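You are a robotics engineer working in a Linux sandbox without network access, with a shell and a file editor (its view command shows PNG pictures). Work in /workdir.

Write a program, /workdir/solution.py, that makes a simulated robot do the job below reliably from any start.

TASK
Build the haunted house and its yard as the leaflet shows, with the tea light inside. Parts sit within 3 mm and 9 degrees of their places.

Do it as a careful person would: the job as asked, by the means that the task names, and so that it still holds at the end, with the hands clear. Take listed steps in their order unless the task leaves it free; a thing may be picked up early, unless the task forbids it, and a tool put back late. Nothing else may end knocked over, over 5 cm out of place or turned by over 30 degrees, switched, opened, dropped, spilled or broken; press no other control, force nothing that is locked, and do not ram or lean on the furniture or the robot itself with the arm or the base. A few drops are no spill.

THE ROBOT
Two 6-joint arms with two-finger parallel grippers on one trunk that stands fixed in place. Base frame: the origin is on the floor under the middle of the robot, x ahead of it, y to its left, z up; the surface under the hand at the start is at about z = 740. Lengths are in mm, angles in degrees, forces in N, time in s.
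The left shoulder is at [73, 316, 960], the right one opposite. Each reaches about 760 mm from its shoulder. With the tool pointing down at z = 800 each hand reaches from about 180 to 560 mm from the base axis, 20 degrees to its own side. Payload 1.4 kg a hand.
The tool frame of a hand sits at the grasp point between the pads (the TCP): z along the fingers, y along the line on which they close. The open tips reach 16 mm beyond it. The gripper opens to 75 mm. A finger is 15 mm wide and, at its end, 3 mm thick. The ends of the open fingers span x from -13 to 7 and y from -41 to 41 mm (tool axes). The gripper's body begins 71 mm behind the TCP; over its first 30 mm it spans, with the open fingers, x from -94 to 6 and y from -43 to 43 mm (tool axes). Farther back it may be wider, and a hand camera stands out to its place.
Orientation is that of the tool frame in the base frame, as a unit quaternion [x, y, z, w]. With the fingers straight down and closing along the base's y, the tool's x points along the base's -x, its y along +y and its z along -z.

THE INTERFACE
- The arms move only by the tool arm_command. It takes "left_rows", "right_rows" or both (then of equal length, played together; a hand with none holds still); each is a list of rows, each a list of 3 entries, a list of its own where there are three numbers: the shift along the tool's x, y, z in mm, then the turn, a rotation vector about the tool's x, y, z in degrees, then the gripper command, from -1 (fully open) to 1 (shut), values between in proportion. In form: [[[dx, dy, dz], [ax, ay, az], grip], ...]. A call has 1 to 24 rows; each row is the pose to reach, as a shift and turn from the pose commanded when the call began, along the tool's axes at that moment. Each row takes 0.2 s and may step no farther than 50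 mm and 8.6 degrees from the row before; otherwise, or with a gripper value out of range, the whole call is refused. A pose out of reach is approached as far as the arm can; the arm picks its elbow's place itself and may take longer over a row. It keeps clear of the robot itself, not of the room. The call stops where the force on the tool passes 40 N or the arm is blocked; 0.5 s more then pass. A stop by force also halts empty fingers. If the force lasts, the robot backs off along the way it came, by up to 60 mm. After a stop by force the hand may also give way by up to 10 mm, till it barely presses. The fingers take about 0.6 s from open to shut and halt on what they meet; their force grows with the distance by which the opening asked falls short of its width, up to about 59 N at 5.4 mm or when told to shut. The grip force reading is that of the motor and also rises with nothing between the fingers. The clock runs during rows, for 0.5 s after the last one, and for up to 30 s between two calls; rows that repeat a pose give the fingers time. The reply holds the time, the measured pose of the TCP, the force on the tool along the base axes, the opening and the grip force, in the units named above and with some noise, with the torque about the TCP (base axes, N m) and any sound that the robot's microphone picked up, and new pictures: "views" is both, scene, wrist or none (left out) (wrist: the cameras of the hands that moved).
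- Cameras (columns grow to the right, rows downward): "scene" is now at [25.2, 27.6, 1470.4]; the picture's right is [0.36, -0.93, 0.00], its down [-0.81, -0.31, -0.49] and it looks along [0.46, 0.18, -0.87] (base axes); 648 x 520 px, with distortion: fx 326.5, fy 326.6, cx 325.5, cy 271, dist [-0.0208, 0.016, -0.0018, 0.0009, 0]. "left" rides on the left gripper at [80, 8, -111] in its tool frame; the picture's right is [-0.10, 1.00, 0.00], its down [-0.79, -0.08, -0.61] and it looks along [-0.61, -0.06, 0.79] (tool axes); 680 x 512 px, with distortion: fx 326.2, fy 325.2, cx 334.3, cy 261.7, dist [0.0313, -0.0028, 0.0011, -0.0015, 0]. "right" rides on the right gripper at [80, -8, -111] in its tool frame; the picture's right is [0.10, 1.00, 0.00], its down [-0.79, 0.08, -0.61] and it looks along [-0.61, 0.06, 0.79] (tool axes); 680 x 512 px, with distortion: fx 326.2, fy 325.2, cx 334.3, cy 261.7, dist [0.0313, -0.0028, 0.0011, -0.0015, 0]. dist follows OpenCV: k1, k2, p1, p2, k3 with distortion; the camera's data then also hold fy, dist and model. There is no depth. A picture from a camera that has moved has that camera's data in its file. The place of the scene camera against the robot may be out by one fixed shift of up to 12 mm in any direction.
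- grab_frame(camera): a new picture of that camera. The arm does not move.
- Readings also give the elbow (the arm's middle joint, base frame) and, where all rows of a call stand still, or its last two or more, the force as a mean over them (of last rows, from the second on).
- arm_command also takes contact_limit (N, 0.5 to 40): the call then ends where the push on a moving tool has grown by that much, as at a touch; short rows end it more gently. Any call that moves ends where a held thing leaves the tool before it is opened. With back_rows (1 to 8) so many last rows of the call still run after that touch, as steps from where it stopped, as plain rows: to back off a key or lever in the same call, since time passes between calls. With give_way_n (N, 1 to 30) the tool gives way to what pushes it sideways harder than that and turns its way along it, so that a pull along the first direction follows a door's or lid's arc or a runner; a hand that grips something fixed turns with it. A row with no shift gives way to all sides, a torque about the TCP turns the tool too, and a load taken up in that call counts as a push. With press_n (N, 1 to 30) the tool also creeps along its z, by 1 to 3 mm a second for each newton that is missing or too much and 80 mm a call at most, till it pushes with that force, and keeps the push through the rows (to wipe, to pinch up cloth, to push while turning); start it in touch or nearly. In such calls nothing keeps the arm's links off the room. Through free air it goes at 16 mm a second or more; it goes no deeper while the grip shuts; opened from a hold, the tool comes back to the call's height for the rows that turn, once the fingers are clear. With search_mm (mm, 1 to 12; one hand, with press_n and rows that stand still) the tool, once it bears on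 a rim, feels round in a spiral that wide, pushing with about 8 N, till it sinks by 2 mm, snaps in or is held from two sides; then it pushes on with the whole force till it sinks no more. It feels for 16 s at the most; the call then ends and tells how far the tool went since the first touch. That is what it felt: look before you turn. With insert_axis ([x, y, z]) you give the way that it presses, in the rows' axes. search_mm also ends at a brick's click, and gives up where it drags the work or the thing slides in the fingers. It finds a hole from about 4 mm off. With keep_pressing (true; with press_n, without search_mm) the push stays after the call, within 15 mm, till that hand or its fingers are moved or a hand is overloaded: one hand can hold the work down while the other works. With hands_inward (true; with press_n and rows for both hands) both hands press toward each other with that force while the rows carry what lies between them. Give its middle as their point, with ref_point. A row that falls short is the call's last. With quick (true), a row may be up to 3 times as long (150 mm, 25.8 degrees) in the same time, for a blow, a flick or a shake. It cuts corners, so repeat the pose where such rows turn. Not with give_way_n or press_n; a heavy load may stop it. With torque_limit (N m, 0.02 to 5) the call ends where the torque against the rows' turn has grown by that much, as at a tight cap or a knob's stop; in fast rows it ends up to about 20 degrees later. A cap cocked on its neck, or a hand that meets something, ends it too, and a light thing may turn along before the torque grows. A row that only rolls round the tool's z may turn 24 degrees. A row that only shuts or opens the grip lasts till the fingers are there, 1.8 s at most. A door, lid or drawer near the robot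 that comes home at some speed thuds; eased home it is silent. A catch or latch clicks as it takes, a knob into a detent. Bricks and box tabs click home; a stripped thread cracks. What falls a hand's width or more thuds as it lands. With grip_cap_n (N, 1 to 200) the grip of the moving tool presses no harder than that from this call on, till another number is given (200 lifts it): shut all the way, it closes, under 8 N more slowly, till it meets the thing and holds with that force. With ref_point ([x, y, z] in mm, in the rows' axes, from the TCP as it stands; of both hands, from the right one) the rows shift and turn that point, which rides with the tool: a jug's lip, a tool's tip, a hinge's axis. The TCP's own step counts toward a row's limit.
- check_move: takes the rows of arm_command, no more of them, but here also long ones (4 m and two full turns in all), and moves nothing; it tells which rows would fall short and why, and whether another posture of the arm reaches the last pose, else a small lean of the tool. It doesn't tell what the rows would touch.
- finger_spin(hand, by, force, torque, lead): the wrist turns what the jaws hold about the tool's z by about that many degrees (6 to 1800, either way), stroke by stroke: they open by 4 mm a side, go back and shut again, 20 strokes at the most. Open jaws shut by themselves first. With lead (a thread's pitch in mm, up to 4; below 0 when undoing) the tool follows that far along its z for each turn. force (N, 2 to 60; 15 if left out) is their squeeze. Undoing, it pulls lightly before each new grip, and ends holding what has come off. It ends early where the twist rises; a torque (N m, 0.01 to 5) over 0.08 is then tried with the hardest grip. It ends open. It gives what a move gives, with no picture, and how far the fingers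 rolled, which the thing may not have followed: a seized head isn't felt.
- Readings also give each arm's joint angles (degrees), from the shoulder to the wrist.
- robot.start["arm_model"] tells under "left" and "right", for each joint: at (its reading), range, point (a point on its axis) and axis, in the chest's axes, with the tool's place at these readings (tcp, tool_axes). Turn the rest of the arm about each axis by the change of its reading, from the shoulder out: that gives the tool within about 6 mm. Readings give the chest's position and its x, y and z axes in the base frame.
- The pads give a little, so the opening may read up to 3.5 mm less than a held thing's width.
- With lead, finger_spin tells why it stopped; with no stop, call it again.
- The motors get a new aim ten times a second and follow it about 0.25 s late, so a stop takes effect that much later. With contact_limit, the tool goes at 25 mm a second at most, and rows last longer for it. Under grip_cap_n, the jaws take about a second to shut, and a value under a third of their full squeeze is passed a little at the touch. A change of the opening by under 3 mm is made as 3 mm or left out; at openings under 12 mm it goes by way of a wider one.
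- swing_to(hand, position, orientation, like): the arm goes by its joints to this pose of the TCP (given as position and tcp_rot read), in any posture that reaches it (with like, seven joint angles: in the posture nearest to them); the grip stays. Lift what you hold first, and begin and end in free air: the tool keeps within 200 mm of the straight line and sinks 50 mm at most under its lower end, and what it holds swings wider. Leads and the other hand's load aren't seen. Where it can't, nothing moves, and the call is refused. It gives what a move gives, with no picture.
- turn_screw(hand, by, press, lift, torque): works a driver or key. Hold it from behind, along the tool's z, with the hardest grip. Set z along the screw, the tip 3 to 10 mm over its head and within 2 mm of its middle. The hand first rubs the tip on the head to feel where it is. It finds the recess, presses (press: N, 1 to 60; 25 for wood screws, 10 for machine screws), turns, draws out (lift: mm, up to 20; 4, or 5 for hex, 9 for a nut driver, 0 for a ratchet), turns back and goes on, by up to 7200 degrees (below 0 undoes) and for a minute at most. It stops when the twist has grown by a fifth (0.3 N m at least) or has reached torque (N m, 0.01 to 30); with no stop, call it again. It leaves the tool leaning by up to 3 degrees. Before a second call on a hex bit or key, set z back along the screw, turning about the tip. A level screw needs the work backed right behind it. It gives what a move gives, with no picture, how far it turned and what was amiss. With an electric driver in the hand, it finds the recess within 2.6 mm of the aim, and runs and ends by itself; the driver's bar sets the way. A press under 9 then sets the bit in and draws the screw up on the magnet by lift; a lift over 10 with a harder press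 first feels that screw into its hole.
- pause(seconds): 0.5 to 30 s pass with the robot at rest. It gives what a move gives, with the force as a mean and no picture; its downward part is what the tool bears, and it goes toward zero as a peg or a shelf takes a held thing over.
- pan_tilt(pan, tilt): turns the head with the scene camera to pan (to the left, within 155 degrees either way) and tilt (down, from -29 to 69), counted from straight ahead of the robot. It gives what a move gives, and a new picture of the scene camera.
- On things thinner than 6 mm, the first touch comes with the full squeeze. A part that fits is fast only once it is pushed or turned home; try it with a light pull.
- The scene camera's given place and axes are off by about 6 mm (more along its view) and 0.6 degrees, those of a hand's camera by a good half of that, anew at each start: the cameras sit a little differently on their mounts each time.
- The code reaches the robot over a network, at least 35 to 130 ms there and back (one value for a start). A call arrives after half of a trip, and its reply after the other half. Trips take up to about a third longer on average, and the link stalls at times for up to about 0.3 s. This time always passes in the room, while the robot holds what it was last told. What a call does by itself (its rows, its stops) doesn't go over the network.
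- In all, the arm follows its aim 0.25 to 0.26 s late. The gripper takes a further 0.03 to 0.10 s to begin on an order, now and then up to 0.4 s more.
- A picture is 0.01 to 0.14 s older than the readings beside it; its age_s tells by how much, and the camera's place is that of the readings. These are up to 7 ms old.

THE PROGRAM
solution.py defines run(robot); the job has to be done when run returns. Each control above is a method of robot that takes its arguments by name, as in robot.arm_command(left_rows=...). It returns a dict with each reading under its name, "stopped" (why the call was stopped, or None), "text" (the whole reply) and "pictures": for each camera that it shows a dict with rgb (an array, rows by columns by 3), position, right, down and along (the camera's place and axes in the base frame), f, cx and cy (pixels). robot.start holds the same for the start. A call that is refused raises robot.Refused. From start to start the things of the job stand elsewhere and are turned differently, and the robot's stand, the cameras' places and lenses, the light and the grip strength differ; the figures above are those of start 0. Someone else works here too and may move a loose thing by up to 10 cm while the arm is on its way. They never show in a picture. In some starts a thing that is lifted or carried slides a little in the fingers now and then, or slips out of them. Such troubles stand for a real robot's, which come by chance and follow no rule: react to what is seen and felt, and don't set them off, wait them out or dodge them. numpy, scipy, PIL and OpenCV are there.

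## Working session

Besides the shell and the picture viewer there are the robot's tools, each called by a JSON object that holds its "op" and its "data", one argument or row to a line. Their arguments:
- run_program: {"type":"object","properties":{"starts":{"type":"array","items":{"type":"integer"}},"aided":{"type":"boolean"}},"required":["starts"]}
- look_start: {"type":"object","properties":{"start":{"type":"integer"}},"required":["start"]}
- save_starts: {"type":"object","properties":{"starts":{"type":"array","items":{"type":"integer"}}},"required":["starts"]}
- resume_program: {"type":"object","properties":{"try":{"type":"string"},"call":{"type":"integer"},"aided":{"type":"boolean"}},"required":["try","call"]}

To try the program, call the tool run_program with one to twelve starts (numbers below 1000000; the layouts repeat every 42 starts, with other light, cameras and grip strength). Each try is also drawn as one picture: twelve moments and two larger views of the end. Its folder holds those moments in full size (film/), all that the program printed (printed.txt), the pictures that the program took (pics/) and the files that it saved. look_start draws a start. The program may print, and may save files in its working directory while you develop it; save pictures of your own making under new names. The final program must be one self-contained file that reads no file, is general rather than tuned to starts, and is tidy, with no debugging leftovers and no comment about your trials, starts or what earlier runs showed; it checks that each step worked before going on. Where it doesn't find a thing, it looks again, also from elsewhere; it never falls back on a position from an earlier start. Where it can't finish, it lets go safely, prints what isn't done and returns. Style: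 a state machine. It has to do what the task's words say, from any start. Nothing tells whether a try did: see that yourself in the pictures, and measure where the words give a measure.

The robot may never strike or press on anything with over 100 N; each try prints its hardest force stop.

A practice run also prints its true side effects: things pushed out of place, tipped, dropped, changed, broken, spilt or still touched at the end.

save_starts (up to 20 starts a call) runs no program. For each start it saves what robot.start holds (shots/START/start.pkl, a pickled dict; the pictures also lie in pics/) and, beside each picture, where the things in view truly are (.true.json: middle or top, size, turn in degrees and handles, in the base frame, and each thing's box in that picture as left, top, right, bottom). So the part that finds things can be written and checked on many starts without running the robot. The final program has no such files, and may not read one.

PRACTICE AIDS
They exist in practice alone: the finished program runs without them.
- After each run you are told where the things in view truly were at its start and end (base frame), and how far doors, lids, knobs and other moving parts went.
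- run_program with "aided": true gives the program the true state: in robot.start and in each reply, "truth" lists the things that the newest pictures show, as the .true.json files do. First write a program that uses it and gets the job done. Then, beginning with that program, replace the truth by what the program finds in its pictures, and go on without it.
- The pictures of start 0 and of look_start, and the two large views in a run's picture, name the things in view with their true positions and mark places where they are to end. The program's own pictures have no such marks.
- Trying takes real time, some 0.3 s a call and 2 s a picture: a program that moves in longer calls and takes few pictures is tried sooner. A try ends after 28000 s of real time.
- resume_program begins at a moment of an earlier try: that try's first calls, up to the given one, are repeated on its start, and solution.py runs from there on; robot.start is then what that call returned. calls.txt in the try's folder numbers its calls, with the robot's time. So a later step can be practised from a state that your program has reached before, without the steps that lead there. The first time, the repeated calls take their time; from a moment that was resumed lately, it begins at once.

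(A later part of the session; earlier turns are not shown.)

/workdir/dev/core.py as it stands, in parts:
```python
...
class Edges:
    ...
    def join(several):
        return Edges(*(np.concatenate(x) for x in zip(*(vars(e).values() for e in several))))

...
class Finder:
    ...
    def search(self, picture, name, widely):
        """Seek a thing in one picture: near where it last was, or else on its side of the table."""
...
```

{"op": "run_program", "data": {
  "starts": [0,6,12,13,15,17,34,39]
}}

```text
start 0: the program ran to its end; ended at 292 s after 273 calls; force stops 0; side effects: none; picture: runs/020_start0/film.png
truly, at the start (base frame, mm): yard base middle [504.0, 149.0, 746.0], turned -89.0 degrees; side wall middle [386.0, 512.0, 783.0], turned -90.0 degrees; side wall middle [385.0, 376.0, 783.0], turned -90.0 degrees; window gable middle [545.0, 375.0, 805.0], turned -90.0 degrees; door gable middle [546.0, 511.0, 805.0], turned -90.0 degrees; chimney ridge middle [321.0, 499.0, 775.0], turned -90.0 degrees; bat cutout middle [320.0, 364.0, 765.0], turned -90.0 degrees; forked tree middle [461.0, 503.0, 800.0], turned -90.0 degrees; tall tree middle [460.0, 383.0, 805.0], turned -90.0 degrees; gravestone cutout middle [465.0, -10.0, 768.0], turned -90.0 degrees; gravestone cutout middle [465.0, -145.0, 768.0], turned -90.0 degrees; ghost cutout middle [465.0, -80.0, 777.0], turned -90.0 degrees; yard pumpkin middle [465.0, -213.0, 770.0], turned -90.0 degrees; picket fence middle [535.0, -55.0, 767.0], turned -90.0 degrees; picket fence middle [535.0, -175.0, 767.0], turned -90.0 degrees; roof board middle [310.0, -12.0, 763.0], turned 175.0 degrees
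truly, at the end (base frame, mm): yard base middle [504.0, 150.0, 746.0], turned -89.0 degrees; side wall middle [386.0, 512.0, 783.0], turned -90.0 degrees; side wall middle [544.0, 194.0, 754.0], turned 2.0 degrees; window gable middle [545.0, 375.0, 805.0], turned -90.0 degrees; door gable middle [546.0, 511.0, 805.0], turned -90.0 degrees; chimney ridge middle [321.0, 499.0, 775.0], turned -90.0 degrees; bat cutout middle [320.0, 364.0, 765.0], turned -90.0 degrees; forked tree middle [461.0, 503.0, 800.0], turned -90.0 degrees; tall tree middle [460.0, 383.0, 805.0], turned -90.0 degrees; gravestone cutout middle [465.0, -10.0, 768.0], turned -90.0 degrees; gravestone cutout middle [465.0, -145.0, 768.0], turned -90.0 degrees; ghost cutout middle [465.0, -80.0, 777.0], turned -90.0 degrees; yard pumpkin middle [465.0, -213.0, 770.0], turned -90.0 degrees; picket fence middle [535.0, -55.0, 767.0], turned -90.0 degrees; picket fence middle [535.0, -175.0, 767.0], turned -90.0 degrees; roof board middle [310.0, -12.0, 763.0], turned 175.0 degrees
279 fit: the right wall does not go in
292 Not done: right wall

start 6: the program ran to its end; ended at 281 s after 269 calls; force stops 0; side effects: none; picture: runs/020_start6/film.png
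truly, at the start (base frame, mm): yard base middle [425.0, 60.0, 746.0], turned -90.0 degrees; side wall middle [319.0, 404.0, 783.0], turned -86.0 degrees; side wall middle [329.0, 269.0, 783.0], turned -86.0 degrees; window gable middle [488.0, 280.0, 805.0], turned -86.0 degrees; door gable middle [478.0, 416.0, 805.0], turned -86.0 degrees; chimney ridge middle [255.0, 386.0, 775.0], turned -86.0 degrees; bat cutout middle [265.0, 252.0, 765.0], turned -86.0 degrees; forked tree middle [394.0, 402.0, 800.0], turned -86.0 degrees; tall tree middle [403.0, 282.0, 805.0], turned -86.0 degrees; gravestone cutout middle [415.0, -110.0, 768.0], turned -90.0 degrees; gravestone cutout middle [415.0, -245.0, 768.0], turned -90.0 degrees; ghost cutout middle [415.0, -180.0, 777.0], turned -90.0 degrees; yard pumpkin middle [415.0, -313.0, 770.0], turned -90.0 degrees; picket fence middle [485.0, -155.0, 767.0], turned -90.0 degrees; picket fence middle [485.0, -275.0, 767.0], turned -90.0 degrees; roof board middle [353.0, -87.0, 763.0], turned -169.0 degrees
truly, at the end (base frame, mm): yard base middle [425.0, 60.0, 746.0], turned -90.0 degrees; side wall middle [319.0, 404.0, 783.0], turned -86.0 degrees; side wall middle [464.0, 101.0, 754.0], turned 0.0 degrees; window gable middle [488.0, 280.0, 805.0], turned -86.0 degrees; door gable middle [478.0, 416.0, 805.0], turned -86.0 degrees; chimney ridge middle [255.0, 386.0, 775.0], turned -86.0 degrees; bat cutout middle [265.0, 252.0, 765.0], turned -86.0 degrees; forked tree middle [394.0, 402.0, 800.0], turned -86.0 degrees; tall tree middle [403.0, 282.0, 805.0], turned -86.0 degrees; gravestone cutout middle [415.0, -110.0, 768.0], turned -90.0 degrees; gravestone cutout middle [415.0, -245.0, 768.0], turned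 -90.0 degrees; ghost cutout middle [415.0, -180.0, 777.0], turned -90.0 degrees; yard pumpkin middle [415.0, -313.0, 770.0], turned -90.0 degrees; picket fence middle [485.0, -155.0, 767.0], turned -90.0 degrees; picket fence middle [485.0, -275.0, 767.0], turned -90.0 degrees; roof board middle [353.0, -87.0, 763.0], turned -169.0 degrees
268 fit: the right wall does not go in
281 Not done: right wall

start 12: the program ran to its end; ended at 482 s after 430 calls; force stops 0; side effects: none; picture: runs/020_start12/film.png
truly, at the start (base frame, mm): yard base middle [392.0, 64.0, 746.0], turned -95.0 degrees; side wall middle [380.0, 403.0, 783.0], turned -90.0 degrees; side wall middle [380.0, 267.0, 783.0], turned -90.0 degrees; window gable middle [540.0, 267.0, 805.0], turned -90.0 degrees; door gable middle [540.0, 403.0, 805.0], turned -90.0 degrees; chimney ridge middle [315.0, 389.0, 775.0], turned -90.0 degrees; bat cutout middle [315.0, 255.0, 765.0], turned -90.0 degrees; forked tree middle [455.0, 395.0, 800.0], turned -90.0 degrees; tall tree middle [455.0, 275.0, 805.0], turned -90.0 degrees; gravestone cutout middle [465.0, -110.0, 768.0], turned -90.0 degrees; gravestone cutout middle [465.0, -245.0, 768.0], turned -90.0 degrees; ghost cutout middle [465.0, -180.0, 777.0], turned -90.0 degrees; yard pumpkin middle [465.0, -313.0, 770.0], turned -90.0 degrees; picket fence middle [535.0, -155.0, 767.0], turned -90.0 degrees; picket fence middle [535.0, -275.0, 767.0], turned -90.0 degrees; roof board middle [311.0, -90.0, 763.0], turned -41.0 degrees
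truly, at the end (base frame, mm): yard base middle [468.0, -482.0, 753.0], turned -150.0 degrees; side wall middle [380.0, 403.0, 783.0], turned -90.0 degrees; side wall middle [380.0, 267.0, 783.0], turned -90.0 degrees; window gable middle [540.0, 267.0, 805.0], turned -90.0 degrees; door gable middle [540.0, 403.0, 805.0], turned -90.0 degrees; chimney ridge middle [315.0, 389.0, 775.0], turned -90.0 degrees; bat cutout middle [315.0, 255.0, 765.0], turned -90.0 degrees; forked tree middle [455.0, 395.0, 800.0], turned -90.0 degrees; tall tree middle [455.0, 275.0, 805.0], turned -90.0 degrees; gravestone cutout middle [465.0, -117.0, 765.0], turned -90.0 degrees; gravestone cutout middle [465.0, -245.0, 768.0], turned -90.0 degrees; ghost cutout middle [465.0, -191.0, 778.0], turned -90.0 degrees; yard pumpkin middle [465.0, -313.0, 770.0], turned -90.0 degrees; picket fence middle [506.0, -162.0, 755.0], turned -101.0 degrees; picket fence middle [535.0, -274.0, 767.0], turned -90.0 degrees; roof board middle [263.0, -161.0, 756.0], turned -90.0 degrees
162 fit: the base is not where it was
207 fit: the right rack is not where it was
466 fit: the left fence does not go in
482 Not done: left fence

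start 13: the program ran to its end; ended at 86 s after 52 calls; force stops 0; side effects: none; picture: runs/020_start13/film.png
truly, at the start (base frame, mm): yard base middle [383.0, 63.0, 746.0], turned -87.0 degrees; side wall middle [314.0, 413.0, 783.0], turned -93.0 degrees; side wall middle [308.0, 278.0, 783.0], turned -93.0 degrees; window gable middle [468.0, 270.0, 805.0], turned -93.0 degrees; door gable middle [474.0, 406.0, 805.0], turned -93.0 degrees; chimney ridge middle [249.0, 403.0, 775.0], turned -93.0 degrees; bat cutout middle [242.0, 269.0, 765.0], turned -93.0 degrees; forked tree middle [389.0, 402.0, 800.0], turned -93.0 degrees; tall tree middle [383.0, 282.0, 805.0], turned -93.0 degrees; gravestone cutout middle [408.0, -109.0, 768.0], turned -91.0 degrees; gravestone cutout middle [405.0, -244.0, 768.0], turned -91.0 degrees; ghost cutout middle [406.0, -179.0, 777.0], turned -91.0 degrees; yard pumpkin middle [403.0, -312.0, 770.0], turned -91.0 degrees; picket fence middle [477.0, -156.0, 767.0], turned -91.0 degrees; picket fence middle [474.0, -276.0, 767.0], turned -91.0 degrees; roof board middle [307.0, -137.0, 763.0], turned -91.0 degrees
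truly, at the end (base frame, mm): yard base middle [383.0, 63.0, 746.0], turned -87.0 degrees; side wall middle [314.0, 413.0, 783.0], turned -93.0 degrees; side wall middle [308.0, 278.0, 783.0], turned -93.0 degrees; window gable middle [468.0, 270.0, 805.0], turned -93.0 degrees; door gable middle [474.0, 406.0, 805.0], turned -93.0 degrees; chimney ridge middle [249.0, 403.0, 775.0], turned -93.0 degrees; bat cutout middle [242.0, 269.0, 765.0], turned -93.0 degrees; forked tree middle [389.0, 402.0, 800.0], turned -93.0 degrees; tall tree middle [383.0, 282.0, 805.0], turned -93.0 degrees; gravestone cutout middle [408.0, -109.0, 768.0], turned -91.0 degrees; gravestone cutout middle [370.0, -29.0, 768.0], turned -87.0 degrees; ghost cutout middle [406.0, -179.0, 777.0], turned -91.0 degrees; yard pumpkin middle [403.0, -312.0, 770.0], turned -91.0 degrees; picket fence middle [477.0, -156.0, 767.0], turned -91.0 degrees; picket fence middle [474.0, -276.0, 767.0], turned -91.0 degrees; roof board middle [307.0, -137.0, 763.0], turned -91.0 degrees
72 fit: a pose is out of the right arm's reach
86 Not done: right gravestone

start 15: the program ran to its end; ended at 287 s after 262 calls; force stops 0; side effects: none; picture: runs/020_start15/film.png
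truly, at the start (base frame, mm): yard base middle [389.0, 52.0, 746.0], turned -88.0 degrees; side wall middle [382.0, 417.0, 783.0], turned -93.0 degrees; side wall middle [375.0, 282.0, 783.0], turned -93.0 degrees; window gable middle [535.0, 274.0, 805.0], turned -93.0 degrees; door gable middle [542.0, 409.0, 805.0], turned -93.0 degrees; chimney ridge middle [316.0, 407.0, 775.0], turned -93.0 degrees; bat cutout middle [309.0, 273.0, 765.0], turned -93.0 degrees; forked tree middle [456.0, 406.0, 800.0], turned -93.0 degrees; tall tree middle [450.0, 286.0, 805.0], turned -93.0 degrees; gravestone cutout middle [463.0, -115.0, 768.0], turned -90.0 degrees; gravestone cutout middle [463.0, -250.0, 768.0], turned -90.0 degrees; ghost cutout middle [463.0, -185.0, 777.0], turned -90.0 degrees; yard pumpkin middle [463.0, -318.0, 770.0], turned -90.0 degrees; picket fence middle [533.0, -160.0, 767.0], turned -90.0 degrees; picket fence middle [533.0, -280.0, 767.0], turned -90.0 degrees; roof board middle [377.0, -90.0, 763.0], turned -165.0 degrees
truly, at the end (base frame, mm): yard base middle [389.0, 52.0, 746.0], turned -88.0 degrees; side wall middle [428.0, 140.0, 788.0], turned 2.0 degrees; side wall middle [375.0, 282.0, 783.0], turned -93.0 degrees; window gable middle [535.0, 274.0, 805.0], turned -93.0 degrees; door gable middle [542.0, 409.0, 805.0], turned -93.0 degrees; chimney ridge middle [316.0, 407.0, 775.0], turned -93.0 degrees; bat cutout middle [309.0, 273.0, 765.0], turned -93.0 degrees; forked tree middle [456.0, 406.0, 800.0], turned -93.0 degrees; tall tree middle [450.0, 286.0, 805.0], turned -93.0 degrees; gravestone cutout middle [463.0, -115.0, 768.0], turned -90.0 degrees; gravestone cutout middle [463.0, -250.0, 768.0], turned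 -90.0 degrees; ghost cutout middle [463.0, -185.0, 777.0], turned -90.0 degrees; yard pumpkin middle [463.0, -318.0, 770.0], turned -90.0 degrees; picket fence middle [533.0, -160.0, 767.0], turned -90.0 degrees; picket fence middle [533.0, -280.0, 767.0], turned -90.0 degrees; roof board middle [377.0, -89.0, 763.0], turned -165.0 degrees
276 fit: the left wall does not go in
287 Not done: left wall

start 17: the program ran to its end; ended at 300 s after 263 calls; force stops 0; side effects: none; picture: runs/020_start17/film.png
truly, at the start (base frame, mm): yard base middle [447.0, 68.0, 746.0], turned -87.0 degrees; side wall middle [313.0, 413.0, 783.0], turned -91.0 degrees; side wall middle [311.0, 277.0, 783.0], turned -91.0 degrees; window gable middle [471.0, 275.0, 805.0], turned -91.0 degrees; door gable middle [473.0, 411.0, 805.0], turned -91.0 degrees; chimney ridge middle [248.0, 401.0, 775.0], turned -91.0 degrees; bat cutout middle [246.0, 266.0, 765.0], turned -91.0 degrees; forked tree middle [388.0, 404.0, 800.0], turned -91.0 degrees; tall tree middle [386.0, 284.0, 805.0], turned -91.0 degrees; gravestone cutout middle [398.0, -105.0, 768.0], turned -89.0 degrees; gravestone cutout middle [400.0, -240.0, 768.0], turned -89.0 degrees; ghost cutout middle [399.0, -175.0, 777.0], turned -89.0 degrees; yard pumpkin middle [401.0, -308.0, 770.0], turned -89.0 degrees; picket fence middle [468.0, -149.0, 767.0], turned -89.0 degrees; picket fence middle [471.0, -269.0, 767.0], turned -89.0 degrees; roof board middle [298.0, -137.0, 763.0], turned -89.0 degrees
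truly, at the end (base frame, mm): yard base middle [447.0, 68.0, 746.0], turned -87.0 degrees; side wall middle [313.0, 413.0, 783.0], turned -91.0 degrees; side wall middle [485.0, 109.0, 754.0], turned 2.0 degrees; window gable middle [471.0, 275.0, 805.0], turned -91.0 degrees; door gable middle [473.0, 411.0, 805.0], turned -91.0 degrees; chimney ridge middle [248.0, 401.0, 775.0], turned -91.0 degrees; bat cutout middle [246.0, 266.0, 765.0], turned -91.0 degrees; forked tree middle [388.0, 404.0, 800.0], turned -91.0 degrees; tall tree middle [386.0, 284.0, 805.0], turned -91.0 degrees; gravestone cutout middle [398.0, -105.0, 768.0], turned -89.0 degrees; gravestone cutout middle [400.0, -240.0, 768.0], turned -89.0 degrees; ghost cutout middle [399.0, -175.0, 777.0], turned -89.0 degrees; yard pumpkin middle [401.0, -308.0, 770.0], turned -89.0 degrees; picket fence middle [468.0, -149.0, 767.0], turned -89.0 degrees; picket fence middle [471.0, -269.0, 767.0], turned -89.0 degrees; roof board middle [298.0, -137.0, 763.0], turned -89.0 degrees
287 fit: the right wall does not go in
300 Not done: right wall

start 34: the program ran to its end; ended at 278 s after 248 calls; force stops 0; side effects: none; picture: runs/020_start34/film.png
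truly, at the start (base frame, mm): yard base middle [471.0, 51.0, 746.0], turned -92.0 degrees; side wall middle [382.0, 400.0, 783.0], turned -86.0 degrees; side wall middle [391.0, 264.0, 783.0], turned -86.0 degrees; window gable middle [551.0, 275.0, 805.0], turned -86.0 degrees; door gable middle [542.0, 411.0, 805.0], turned -86.0 degrees; chimney ridge middle [318.0, 382.0, 775.0], turned -86.0 degrees; bat cutout middle [327.0, 248.0, 765.0], turned -86.0 degrees; forked tree middle [457.0, 397.0, 800.0], turned -86.0 degrees; tall tree middle [466.0, 277.0, 805.0], turned -86.0 degrees; gravestone cutout middle [442.0, -108.0, 768.0], turned -90.0 degrees; gravestone cutout middle [442.0, -243.0, 768.0], turned -90.0 degrees; ghost cutout middle [442.0, -178.0, 777.0], turned -90.0 degrees; yard pumpkin middle [442.0, -311.0, 770.0], turned -90.0 degrees; picket fence middle [512.0, -153.0, 767.0], turned -90.0 degrees; picket fence middle [512.0, -273.0, 767.0], turned -90.0 degrees; roof board middle [342.0, -138.0, 763.0], turned -90.0 degrees
truly, at the end (base frame, mm): yard base middle [470.0, 52.0, 746.0], turned -92.0 degrees; side wall middle [516.0, 165.0, 754.0], turned -1.0 degrees; side wall middle [391.0, 264.0, 783.0], turned -86.0 degrees; window gable middle [551.0, 275.0, 805.0], turned -86.0 degrees; door gable middle [542.0, 411.0, 805.0], turned -86.0 degrees; chimney ridge middle [318.0, 382.0, 775.0], turned -86.0 degrees; bat cutout middle [327.0, 248.0, 765.0], turned -86.0 degrees; forked tree middle [457.0, 397.0, 800.0], turned -86.0 degrees; tall tree middle [466.0, 277.0, 805.0], turned -86.0 degrees; gravestone cutout middle [442.0, -108.0, 768.0], turned -90.0 degrees; gravestone cutout middle [442.0, -243.0, 768.0], turned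 -90.0 degrees; ghost cutout middle [442.0, -178.0, 777.0], turned -90.0 degrees; yard pumpkin middle [442.0, -311.0, 770.0], turned -90.0 degrees; picket fence middle [512.0, -153.0, 767.0], turned -90.0 degrees; picket fence middle [512.0, -273.0, 767.0], turned -90.0 degrees; roof board middle [342.0, -138.0, 763.0], turned -90.0 degrees
264 fit: the left wall does not go in
278 Not done: left wall

start 39: the program ran to its end; ended at 290 s after 257 calls; force stops 0; side effects: none; picture: runs/020_start39/film.png
truly, at the start (base frame, mm): yard base middle [458.0, 12.0, 746.0], turned -89.0 degrees; side wall middle [363.0, 344.0, 783.0], turned -91.0 degrees; side wall middle [362.0, 208.0, 783.0], turned -91.0 degrees; window gable middle [522.0, 207.0, 805.0], turned -91.0 degrees; door gable middle [523.0, 343.0, 805.0], turned -91.0 degrees; chimney ridge middle [298.0, 332.0, 775.0], turned -91.0 degrees; bat cutout middle [297.0, 197.0, 765.0], turned -91.0 degrees; forked tree middle [438.0, 336.0, 800.0], turned -91.0 degrees; tall tree middle [437.0, 216.0, 805.0], turned -91.0 degrees; gravestone cutout middle [471.0, -160.0, 768.0], turned -96.0 degrees; gravestone cutout middle [457.0, -294.0, 768.0], turned -96.0 degrees; ghost cutout middle [464.0, -230.0, 777.0], turned -96.0 degrees; yard pumpkin middle [450.0, -362.0, 770.0], turned -96.0 degrees; picket fence middle [536.0, -212.0, 767.0], turned -96.0 degrees; picket fence middle [524.0, -331.0, 767.0], turned -96.0 degrees; roof board middle [314.0, -151.0, 763.0], turned -138.0 degrees
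truly, at the end (base frame, mm): yard base middle [456.0, 16.0, 746.0], turned -89.0 degrees; side wall middle [363.0, 344.0, 783.0], turned -91.0 degrees; side wall middle [492.0, 56.0, 754.0], turned 2.0 degrees; window gable middle [522.0, 207.0, 805.0], turned -91.0 degrees; door gable middle [523.0, 343.0, 805.0], turned -91.0 degrees; chimney ridge middle [298.0, 332.0, 775.0], turned -91.0 degrees; bat cutout middle [297.0, 197.0, 765.0], turned -91.0 degrees; forked tree middle [438.0, 336.0, 800.0], turned -91.0 degrees; tall tree middle [437.0, 216.0, 805.0], turned -91.0 degrees; gravestone cutout middle [471.0, -160.0, 768.0], turned -96.0 degrees; gravestone cutout middle [457.0, -294.0, 768.0], turned -96.0 degrees; ghost cutout middle [464.0, -230.0, 777.0], turned -96.0 degrees; yard pumpkin middle [450.0, -362.0, 770.0], turned -96.0 degrees; picket fence middle [536.0, -212.0, 767.0], turned -96.0 degrees; picket fence middle [524.0, -331.0, 767.0], turned -96.0 degrees; roof board middle [314.0, -151.0, 763.0], turned -138.0 degrees
279 fit: the right wall does not go in
290 Not done: right wall
```

```bash
cd /workdir/dev; cat > exptab.py <<'EOF'
import sys,re,glob
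for run in sorted(glob.glob(f'/workdir/runs/{sys.argv[1]}')):
    line=''
    for l in open(run+'/log.txt'):
        if 'EXP' not in l: continue
        m=re.search(r'#(\d+) EXP trial (.*)',l)
        if m: line=f'{run.split("start")[-1]:>2}#{m[1]:3} '+' '.join(x.split('=')[1] for x in m[2].split() if '=' in x); continue
        m=re.search(r'EXP (\w)\w+ +read \[(.*?)\] seen \[(.*?)\]',l)
        if m:
            r,s=m[2].split(),m[3].split(); line+=f' |{s[0]} {s[1]}({r[1]}) {s[2]}({r[2]})' if 'full' in sys.argv else f' |{s[0]} {s[1]} {s[2]}'
        m=re.search(r'EXP result (\w+)',l)
        if m: print(line,m[1])
EOF
python3 exptab.py '020_*'
```

```text
 0#33  22 -1.5 1.2 2.0 |-1.2 -1.5 1.9 |0.1 -0.6 -1.0 |0.0 -0.6 -1.1 |0.0 -0.2 -3.8 OK
 0#51  16 -0.8 0.6 2.0 |0.7 0.9 3.3 |-0.5 2.2 0.3 |-0.4 2.1 0.3 |-0.4 2.2 0.4 |-0.3 2.4 0.5 FAIL
 0#74  16 -2.4 1.2 3.0 |-0.6 -2.1 2.8 |-1.6 -1.5 0.2 |-1.6 -1.5 0.2 |0.2 -0.3 -4.3 OK
 0#94  16 -1.5 1.2 3.0 |-2.6 -0.2 1.5 |-2.2 0.6 0.3 |-2.2 0.6 0.4 |-2.1 0.9 0.2 |-1.6 1.2 0.3 FAIL
 0#117 16 -1.5 1.2 3.0 |-2.1 -1.1 1.3 |-2.0 -0.4 0.2 |-1.8 -0.1 0.2 |-1.7 -0.3 0.3 |-1.5 0.5 0.1 FAIL
 0#140 16 -2.4 1.2 2.0 |-0.7 -1.4 1.9 |-1.5 -0.0 0.2 |-1.4 0.2 0.2 |-1.3 0.6 -0.0 |-1.2 0.9 0.1 FAIL
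 0#163 16 -2.4 1.2 2.0 |-1.2 -0.2 1.7 |-1.6 1.2 0.1 |-1.6 1.3 0.2 |-1.5 1.7 0.0 |-1.3 1.7 0.3 FAIL
 0#186 22 -2.4 1.2 2.0 |-0.7 -1.6 2.3 |0.2 -0.1 0.3 |0.4 -0.6 -1.2 |0.1 -0.2 -4.5 OK
 0#205 16 -2.4 0.6 3.0 |-0.3 -1.3 3.4 |-0.4 -0.5 -1.0 |-0.4 -0.4 -0.9 |0.5 -0.1 -4.3 OK
 0#225 16 -0.8 0.6 2.0 |0.4 -1.2 2.1 |-0.7 0.2 0.3 |-0.6 0.3 0.2 |-0.6 0.5 0.2 |-0.1 1.4 0.1 FAIL
 0#247 16 -0.8 0.6 2.0 |-0.2 -0.2 2.2 |-1.0 0.1 0.2 |-0.9 0.1 0.2 |-0.8 0.7 0.1 |-0.5 1.1 0.2 FAIL
12#31  16 -0.8 1.2 3.0 |-0.9 -0.7 3.4 |-0.2 -1.5 2.0 |-0.2 -1.5 1.9 |-1.1 -0.8 2.4 |-1.1 -0.8 2.1 FAIL
12#52  16 -0.8 0.6 2.0 |-1.2 -0.0 4.1 |0.4 0.2 1.1 |0.2 0.2 0.9 |0.4 0.5 -1.9 |0.1 0.2 -5.2 OK
12#74  16 -1.5 0.6 2.0 |-1.1 -0.4 3.6 |-0.9 -0.4 1.3 |-0.4 -0.8 1.0 |-0.6 0.5 -2.1 |-0.2 0.3 -5.6 OK
12#94  22 -2.4 1.2 2.0 |0.9 -1.7 0.9 |0.9 -0.4 -0.9 |0.8 -0.3 -0.9 |0.1 -0.0 -3.8 OK
12#114 16 -2.4 0.6 3.0 |0.7 -2.0 1.9 |1.4 -0.8 -0.5 |1.4 -0.8 -0.5 |0.2 -0.0 -3.8 OK
12#134 22 -0.8 0.6 3.0 |1.0 -0.7 2.7 |0.8 -0.4 -0.8 |0.8 -0.3 -0.8 |0.1 -0.0 -3.7 OK
12#181 16 -0.8 1.2 2.0 |-0.3 -1.2 2.7 |-0.3 0.1 0.2 |-0.4 0.3 0.2 |-0.6 1.0 0.0 |0.4 -1.3 -0.2 FAIL
12#202 16 -1.5 0.6 2.0 |0.0 -1.7 2.8 |0.6 0.1 0.1 |0.3 0.6 0.0 |0.1 1.1 0.1 |-0.4 -1.6 -0.1 FAIL
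12#225 22 -1.5 1.2 3.0 |0.1 -1.6 2.2 |1.1 0.5 0.3 |1.3 -0.1 0.2 |0.8 1.0 0.3 |-0.6 0.1 -0.0 FAIL
12#248 16 -0.8 1.2 2.0 |-0.2 -2.0 3.3 |0.8 0.7 -0.3 |0.7 0.8 -0.1 |0.5 1.9 0.0 |-0.4 -1.5 -0.3 FAIL
12#270 22 -2.4 1.2 3.0 |-0.2 -2.3 2.9 |0.9 0.1 0.1 |0.9 0.1 0.2 |0.3 1.4 0.3 |0.4 0.3 0.1 FAIL
12#293 16 -2.4 1.2 3.0 |-1.1 -2.8 3.9 |0.5 0.5 0.2 |0.5 0.7 0.3 |0.1 1.7 0.3 |-0.1 -1.9 -0.1 FAIL
12#316 16 -0.8 1.2 3.0 |0.3 -2.0 3.3 |1.0 1.8 0.1 |1.0 1.7 0.2 |0.5 3.4 0.3 |0.4 2.6 0.2 FAIL
12#339 16 -1.5 0.6 3.0 |0.5 -0.8 2.5 |1.4 1.2 -0.0 |1.3 1.5 0.1 |1.1 2.3 -0.1 |1.3 1.1 0.0 FAIL
12#362 22 -1.5 1.2 2.0 |-0.2 -2.8 4.3 |0.7 -0.6 0.3 |0.7 -0.5 0.2 |0.3 0.9 0.3 |-0.1 -2.3 0.1 FAIL
12#385 22 -2.4 1.2 3.0 |-0.4 -4.1 3.1 |-0.5 -1.8 -1.1 |-0.6 -1.6 -1.1 |-1.9 -0.0 -5.9 OK
12#403 16 -2.4 1.2 2.0 |-1.4 -2.7 4.2 |0.2 -0.5 0.3 |0.2 -0.5 0.2 |-0.1 0.5 0.3 |-1.1 -5.4 0.0 FAIL
13#30  22 -2.4 1.2 3.0 |0.9 -1.8 3.5 |0.3 -1.4 -1.5 |0.7 -0.2 -1.5 |0.7 -0.2 -4.5 OK
15#32  22 -2.4 1.2 3.0 |0.4 -2.3 2.8 |2.4 0.2 0.1 |2.4 0.2 0.1 |2.4 0.7 -0.1 |2.4 0.9 -0.2 FAIL
15#54  16 -1.5 0.6 2.0 |0.6 -1.4 3.6 |1.2 0.3 -0.1 |1.2 0.3 -0.0 |1.2 0.5 -0.3 |1.4 1.0 -0.1 FAIL
15#75  16 -1.5 1.2 2.0 |0.6 -2.2 1.7 |0.4 -0.6 -1.1 |0.3 -0.2 -1.7 |0.7 -0.2 -4.7 OK
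15#93  22 -2.4 0.6 2.0 |-0.5 -2.2 2.7 |1.0 -0.6 -1.4 |0.6 -0.6 -1.7 |0.7 -0.1 -5.1 OK
15#113 22 -1.5 0.6 3.0 |-0.1 -0.8 2.6 |0.7 0.8 -0.1 |0.7 0.8 -0.1 |0.7 1.3 -0.3 |0.5 1.0 -0.2 FAIL
15#136 16 -2.4 0.6 3.0 |-0.4 -1.5 2.8 |-0.6 0.7 -0.0 |-0.6 0.6 -0.0 |-0.6 1.0 -0.3 |-0.6 1.1 -0.2 FAIL
15#158 16 -1.5 1.2 3.0 |0.2 -0.7 1.9 |1.8 0.4 0.0 |1.8 0.5 -0.1 |1.8 0.8 -0.2 |1.9 0.8 -0.2 FAIL
15#180 22 -0.8 1.2 3.0 |-0.1 -1.3 1.7 |0.2 -0.6 -1.5 |0.2 -0.6 -1.5 |0.7 -0.2 -5.1 OK
15#197 16 -1.5 0.6 2.0 |-0.5 -1.1 2.9 |1.1 0.4 0.1 |1.0 0.3 0.1 |1.1 0.7 -0.2 |1.2 1.0 -0.2 FAIL
15#218 16 -1.5 1.2 3.0 |-0.3 -0.8 2.3 |1.3 -0.3 -1.0 |0.6 -0.3 -1.6 |0.7 -0.2 -4.8 OK
15#237 22 -0.8 0.6 3.0 |0.9 -0.9 2.8 |1.0 0.6 0.1 |1.0 0.5 0.1 |1.1 0.8 -0.0 |1.0 0.9 0.0 FAIL
17#32  22 -2.4 0.6 2.0 |-0.3 -2.7 1.7 |-0.4 -0.9 -1.3 |-0.0 -0.4 -1.5 |0.2 -0.1 -4.4 OK
17#50  16 -1.5 1.2 2.0 |0.8 -1.2 3.5 |-1.1 -0.1 -0.6 |-0.3 -0.2 -1.2 |0.4 -0.1 -4.5 OK
17#69  16 -0.8 0.6 2.0 |-0.2 -0.8 2.6 |-1.6 0.2 0.1 |-1.6 0.2 0.1 |-1.4 0.2 -0.1 |-0.9 1.2 -0.2 FAIL
17#92  22 -1.5 1.2 3.0 |0.1 -2.2 4.1 |-2.0 -0.1 -0.0 |-1.9 -0.1 -0.1 |-1.8 0.1 -0.3 |-1.8 0.1 -0.2 FAIL
17#115 16 -2.4 0.6 2.0 |-0.3 -2.1 3.0 |-1.9 -0.8 -0.2 |-1.9 -0.9 -0.1 |-1.8 -0.3 -0.3 |-1.7 0.0 -0.3 FAIL
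17#136 16 -0.8 0.6 3.0 |0.8 -1.2 2.2 |-0.2 -0.3 -1.6 |-0.1 -0.3 -1.6 |0.1 -0.1 -4.5 OK
17#154 16 -0.8 1.2 3.0 |1.0 -1.2 3.5 |-0.7 1.0 0.0 |-0.7 1.1 -0.1 |-0.5 1.5 -0.2 |-0.1 1.6 -0.1 FAIL
17#177 22 -2.4 0.6 2.0 |0.2 -3.0 1.6 |-0.1 -0.4 -1.5 |-0.1 -0.5 -1.5 |0.4 -0.1 -4.4 OK
17#195 16 -1.5 1.2 3.0 |0.3 -0.5 3.8 |-1.0 0.6 0.0 |-0.9 0.6 -0.0 |-0.8 0.8 -0.1 |2.4 -2.3 -0.1 FAIL
17#218 16 -0.8 1.2 2.0 |0.3 -1.1 3.9 |-2.1 1.0 -0.0 |-2.1 1.0 -0.1 |-1.9 1.4 -0.2 |-1.4 1.5 -0.2 FAIL
17#238 16 -0.8 1.2 2.0 |-0.5 -0.9 2.6 |-1.5 0.8 -0.0 |-1.4 0.9 -0.1 |-1.2 1.8 -0.2 |-0.8 0.9 -0.2 FAIL
34#32  16 -0.8 0.6 3.0 |-1.1 -0.5 1.6 |-0.3 -0.2 -1.0 |0.0 -0.3 -1.4 |0.1 -0.3 -4.8 OK
34#52  16 -0.8 0.6 3.0 |0.7 -0.8 2.3 |-1.4 1.0 0.2 |-1.4 1.0 0.2 |-1.3 1.3 0.0 |-1.0 1.4 -0.0 FAIL
34#74  16 -1.5 0.6 3.0 |0.4 -2.6 2.8 |-1.0 -2.2 -0.4 |-1.0 -2.1 -0.4 |-0.8 -0.9 -0.2 |-0.5 -0.7 -0.1 FAIL
34#94  16 -2.4 0.6 3.0 |0.1 -2.4 4.2 |-2.1 -1.1 0.0 |-2.0 -1.1 0.0 |-2.1 -0.8 -0.0 |-1.9 -0.7 -0.0 FAIL
34#117 16 -1.5 1.2 3.0 |-0.3 -1.8 2.7 |-2.3 -1.4 0.0 |-2.2 -1.2 0.0 |-2.2 -0.8 -0.1 |1.1 -2.4 -0.0 FAIL
34#138 16 -2.4 1.2 3.0 |-0.5 -3.0 3.2 |-0.5 -0.8 -0.8 |-0.0 -0.3 -1.3 |0.1 -0.2 -4.5 OK
34#156 16 -2.4 0.6 2.0 |0.7 -1.8 4.7 |-0.6 -0.9 -0.7 |-0.6 -0.8 -0.7 |0.1 -0.2 -4.6 OK
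34#173 22 -2.4 0.6 3.0 |1.2 -3.0 5.3 |-0.0 -0.6 -1.3 |0.1 -0.6 -1.5 |0.4 -0.2 -4.6 OK
34#191 22 -2.4 1.2 2.0 |0.2 -2.4 3.5 |-2.4 -1.6 -0.1 |-2.3 -1.3 -0.1 |-2.2 -0.8 0.0 |-1.9 -0.1 -0.1 FAIL
34#211 22 -1.5 1.2 3.0 |-0.7 -2.0 3.4 |0.0 -0.6 -1.3 |0.1 -0.5 -1.4 |0.2 -0.2 -4.7 OK
34#228 22 -0.8 1.2 2.0 |1.1 -1.6 3.2 |-0.5 -0.4 -0.8 |-0.1 -0.4 -1.1 |-0.0 -0.2 -4.9 OK
39#30  22 -1.5 0.6 3.0 |0.3 -1.9 2.0 |-1.5 0.6 -0.1 |-1.4 0.6 -0.1 |-1.3 0.7 -0.3 |-0.1 2.0 -0.4 FAIL
39#52  22 -0.8 0.6 2.0 |-0.1 -0.5 3.2 |-1.2 1.8 -0.2 |-1.1 1.8 -0.2 |-0.8 2.0 -0.4 |-0.2 3.0 -0.6 FAIL
39#73  22 -1.5 0.6 3.0 |-0.1 -1.4 2.9 |-0.2 -0.4 -1.5 |0.1 -0.3 -1.7 |0.2 -0.1 -4.9 OK
39#90  22 -0.8 1.2 2.0 |0.7 -0.1 2.9 |-1.2 1.6 -0.1 |-1.1 1.8 -0.1 |-0.9 2.0 -0.3 |-0.2 1.5 -0.4 FAIL
39#112 16 -2.4 0.6 3.0 |0.7 -1.9 4.4 |-3.0 0.7 -0.0 |-2.9 0.7 -0.1 |-2.6 0.8 -0.2 |0.4 1.9 -0.5 FAIL
39#133 16 -2.4 0.6 3.0 |-0.6 -2.7 0.4 |-1.6 -1.8 -0.3 |-1.6 -1.8 -0.3 |-1.5 -1.7 -0.5 |-0.1 -0.0 -7.5 OK
39#154 16 -0.8 1.2 2.0 |-0.3 -1.0 2.2 |-1.8 1.2 -0.1 |-1.6 1.4 -0.2 |-1.6 1.4 -0.2 |-0.8 2.0 -0.4 FAIL
39#175 16 -0.8 1.2 2.0 |1.2 0.2 3.8 |-1.4 2.6 -0.1 |-1.3 2.7 -0.2 |-0.4 4.6 -0.8 |-0.1 4.6 -0.4 FAIL
39#198 16 -1.5 0.6 3.0 |-0.3 -2.0 2.8 |-1.9 -0.8 -0.3 |-1.7 -0.6 -0.4 |-1.7 -0.6 -0.5 |-0.0 -0.1 -7.6 OK
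39#218 16 -2.4 0.6 2.0 |-0.2 -2.2 2.6 |-0.6 -0.6 -1.1 |-0.5 -0.4 -1.2 |-0.0 -0.1 -5.3 OK
39#238 16 -2.4 1.2 2.0 |0.3 -2.4 2.8 |-1.7 -1.7 -0.3 |-1.6 -1.5 -0.4 |0.2 -0.0 -4.4 OK
 6#31  16 -1.5 1.2 2.0 |1.2 -2.5 1.5 |-0.3 -0.6 -1.0 |-0.4 -0.2 -1.1 |-0.1 -0.0 -4.7 OK
 6#49  22 -1.5 1.2 2.0 |-0.0 -1.5 3.1 |-1.5 0.4 -0.1 |-1.4 0.5 -0.1 |-1.4 0.8 -0.4 |-1.1 1.3 -0.4 FAIL
 6#72  16 -2.4 0.6 3.0 |-1.6 -1.1 1.7 |-1.3 0.4 0.0 |-1.3 0.5 0.0 |-1.2 0.9 -0.1 |-0.8 1.6 -0.3 FAIL
 6#95  16 -2.4 1.2 2.0 |-0.5 -1.3 1.9 |-1.4 0.6 -0.0 |-1.4 0.7 -0.1 |-1.2 1.4 -0.2 |-0.4 1.5 -0.3 FAIL
 6#118 22 -2.4 0.6 2.0 |0.2 -1.9 3.0 |-0.3 -0.6 -1.5 |-0.3 -0.6 -1.5 |0.2 0.1 -4.3 OK
 6#136 16 -0.8 1.2 3.0 |0.0 -1.2 2.1 |-0.9 0.8 -0.0 |-0.9 1.0 -0.1 |-0.8 1.3 -0.3 |-0.3 1.7 -0.2 FAIL
 6#158 22 -0.8 1.2 3.0 |0.6 -0.8 2.8 |-0.3 0.5 0.1 |-0.3 0.6 -0.0 |-0.3 1.0 -0.2 |0.0 0.7 -0.2 FAIL
 6#180 16 -2.4 1.2 3.0 |-0.4 -1.3 2.6 |-2.4 -0.0 -0.2 |-2.4 -0.0 -0.1 |-2.3 0.0 -0.2 |-2.1 0.1 -0.3 FAIL
 6#203 16 -0.8 0.6 2.0 |0.7 -1.3 2.0 |-0.5 0.5 -0.1 |-0.5 0.5 -0.0 |-0.4 0.7 -0.3 |-0.0 1.6 -0.2 FAIL
 6#225 16 -2.4 1.2 2.0 |0.8 -1.9 2.1 |-0.3 -0.3 -1.1 |-0.2 -0.3 -1.7 |0.1 -0.1 -4.9 OK
 6#244 16 -1.5 1.2 2.0 |-0.4 -0.6 2.5 |-1.2 0.2 0.0 |-1.1 0.3 -0.0 |-0.9 1.0 -0.2 |-0.7 1.3 -0.3 FAIL
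```

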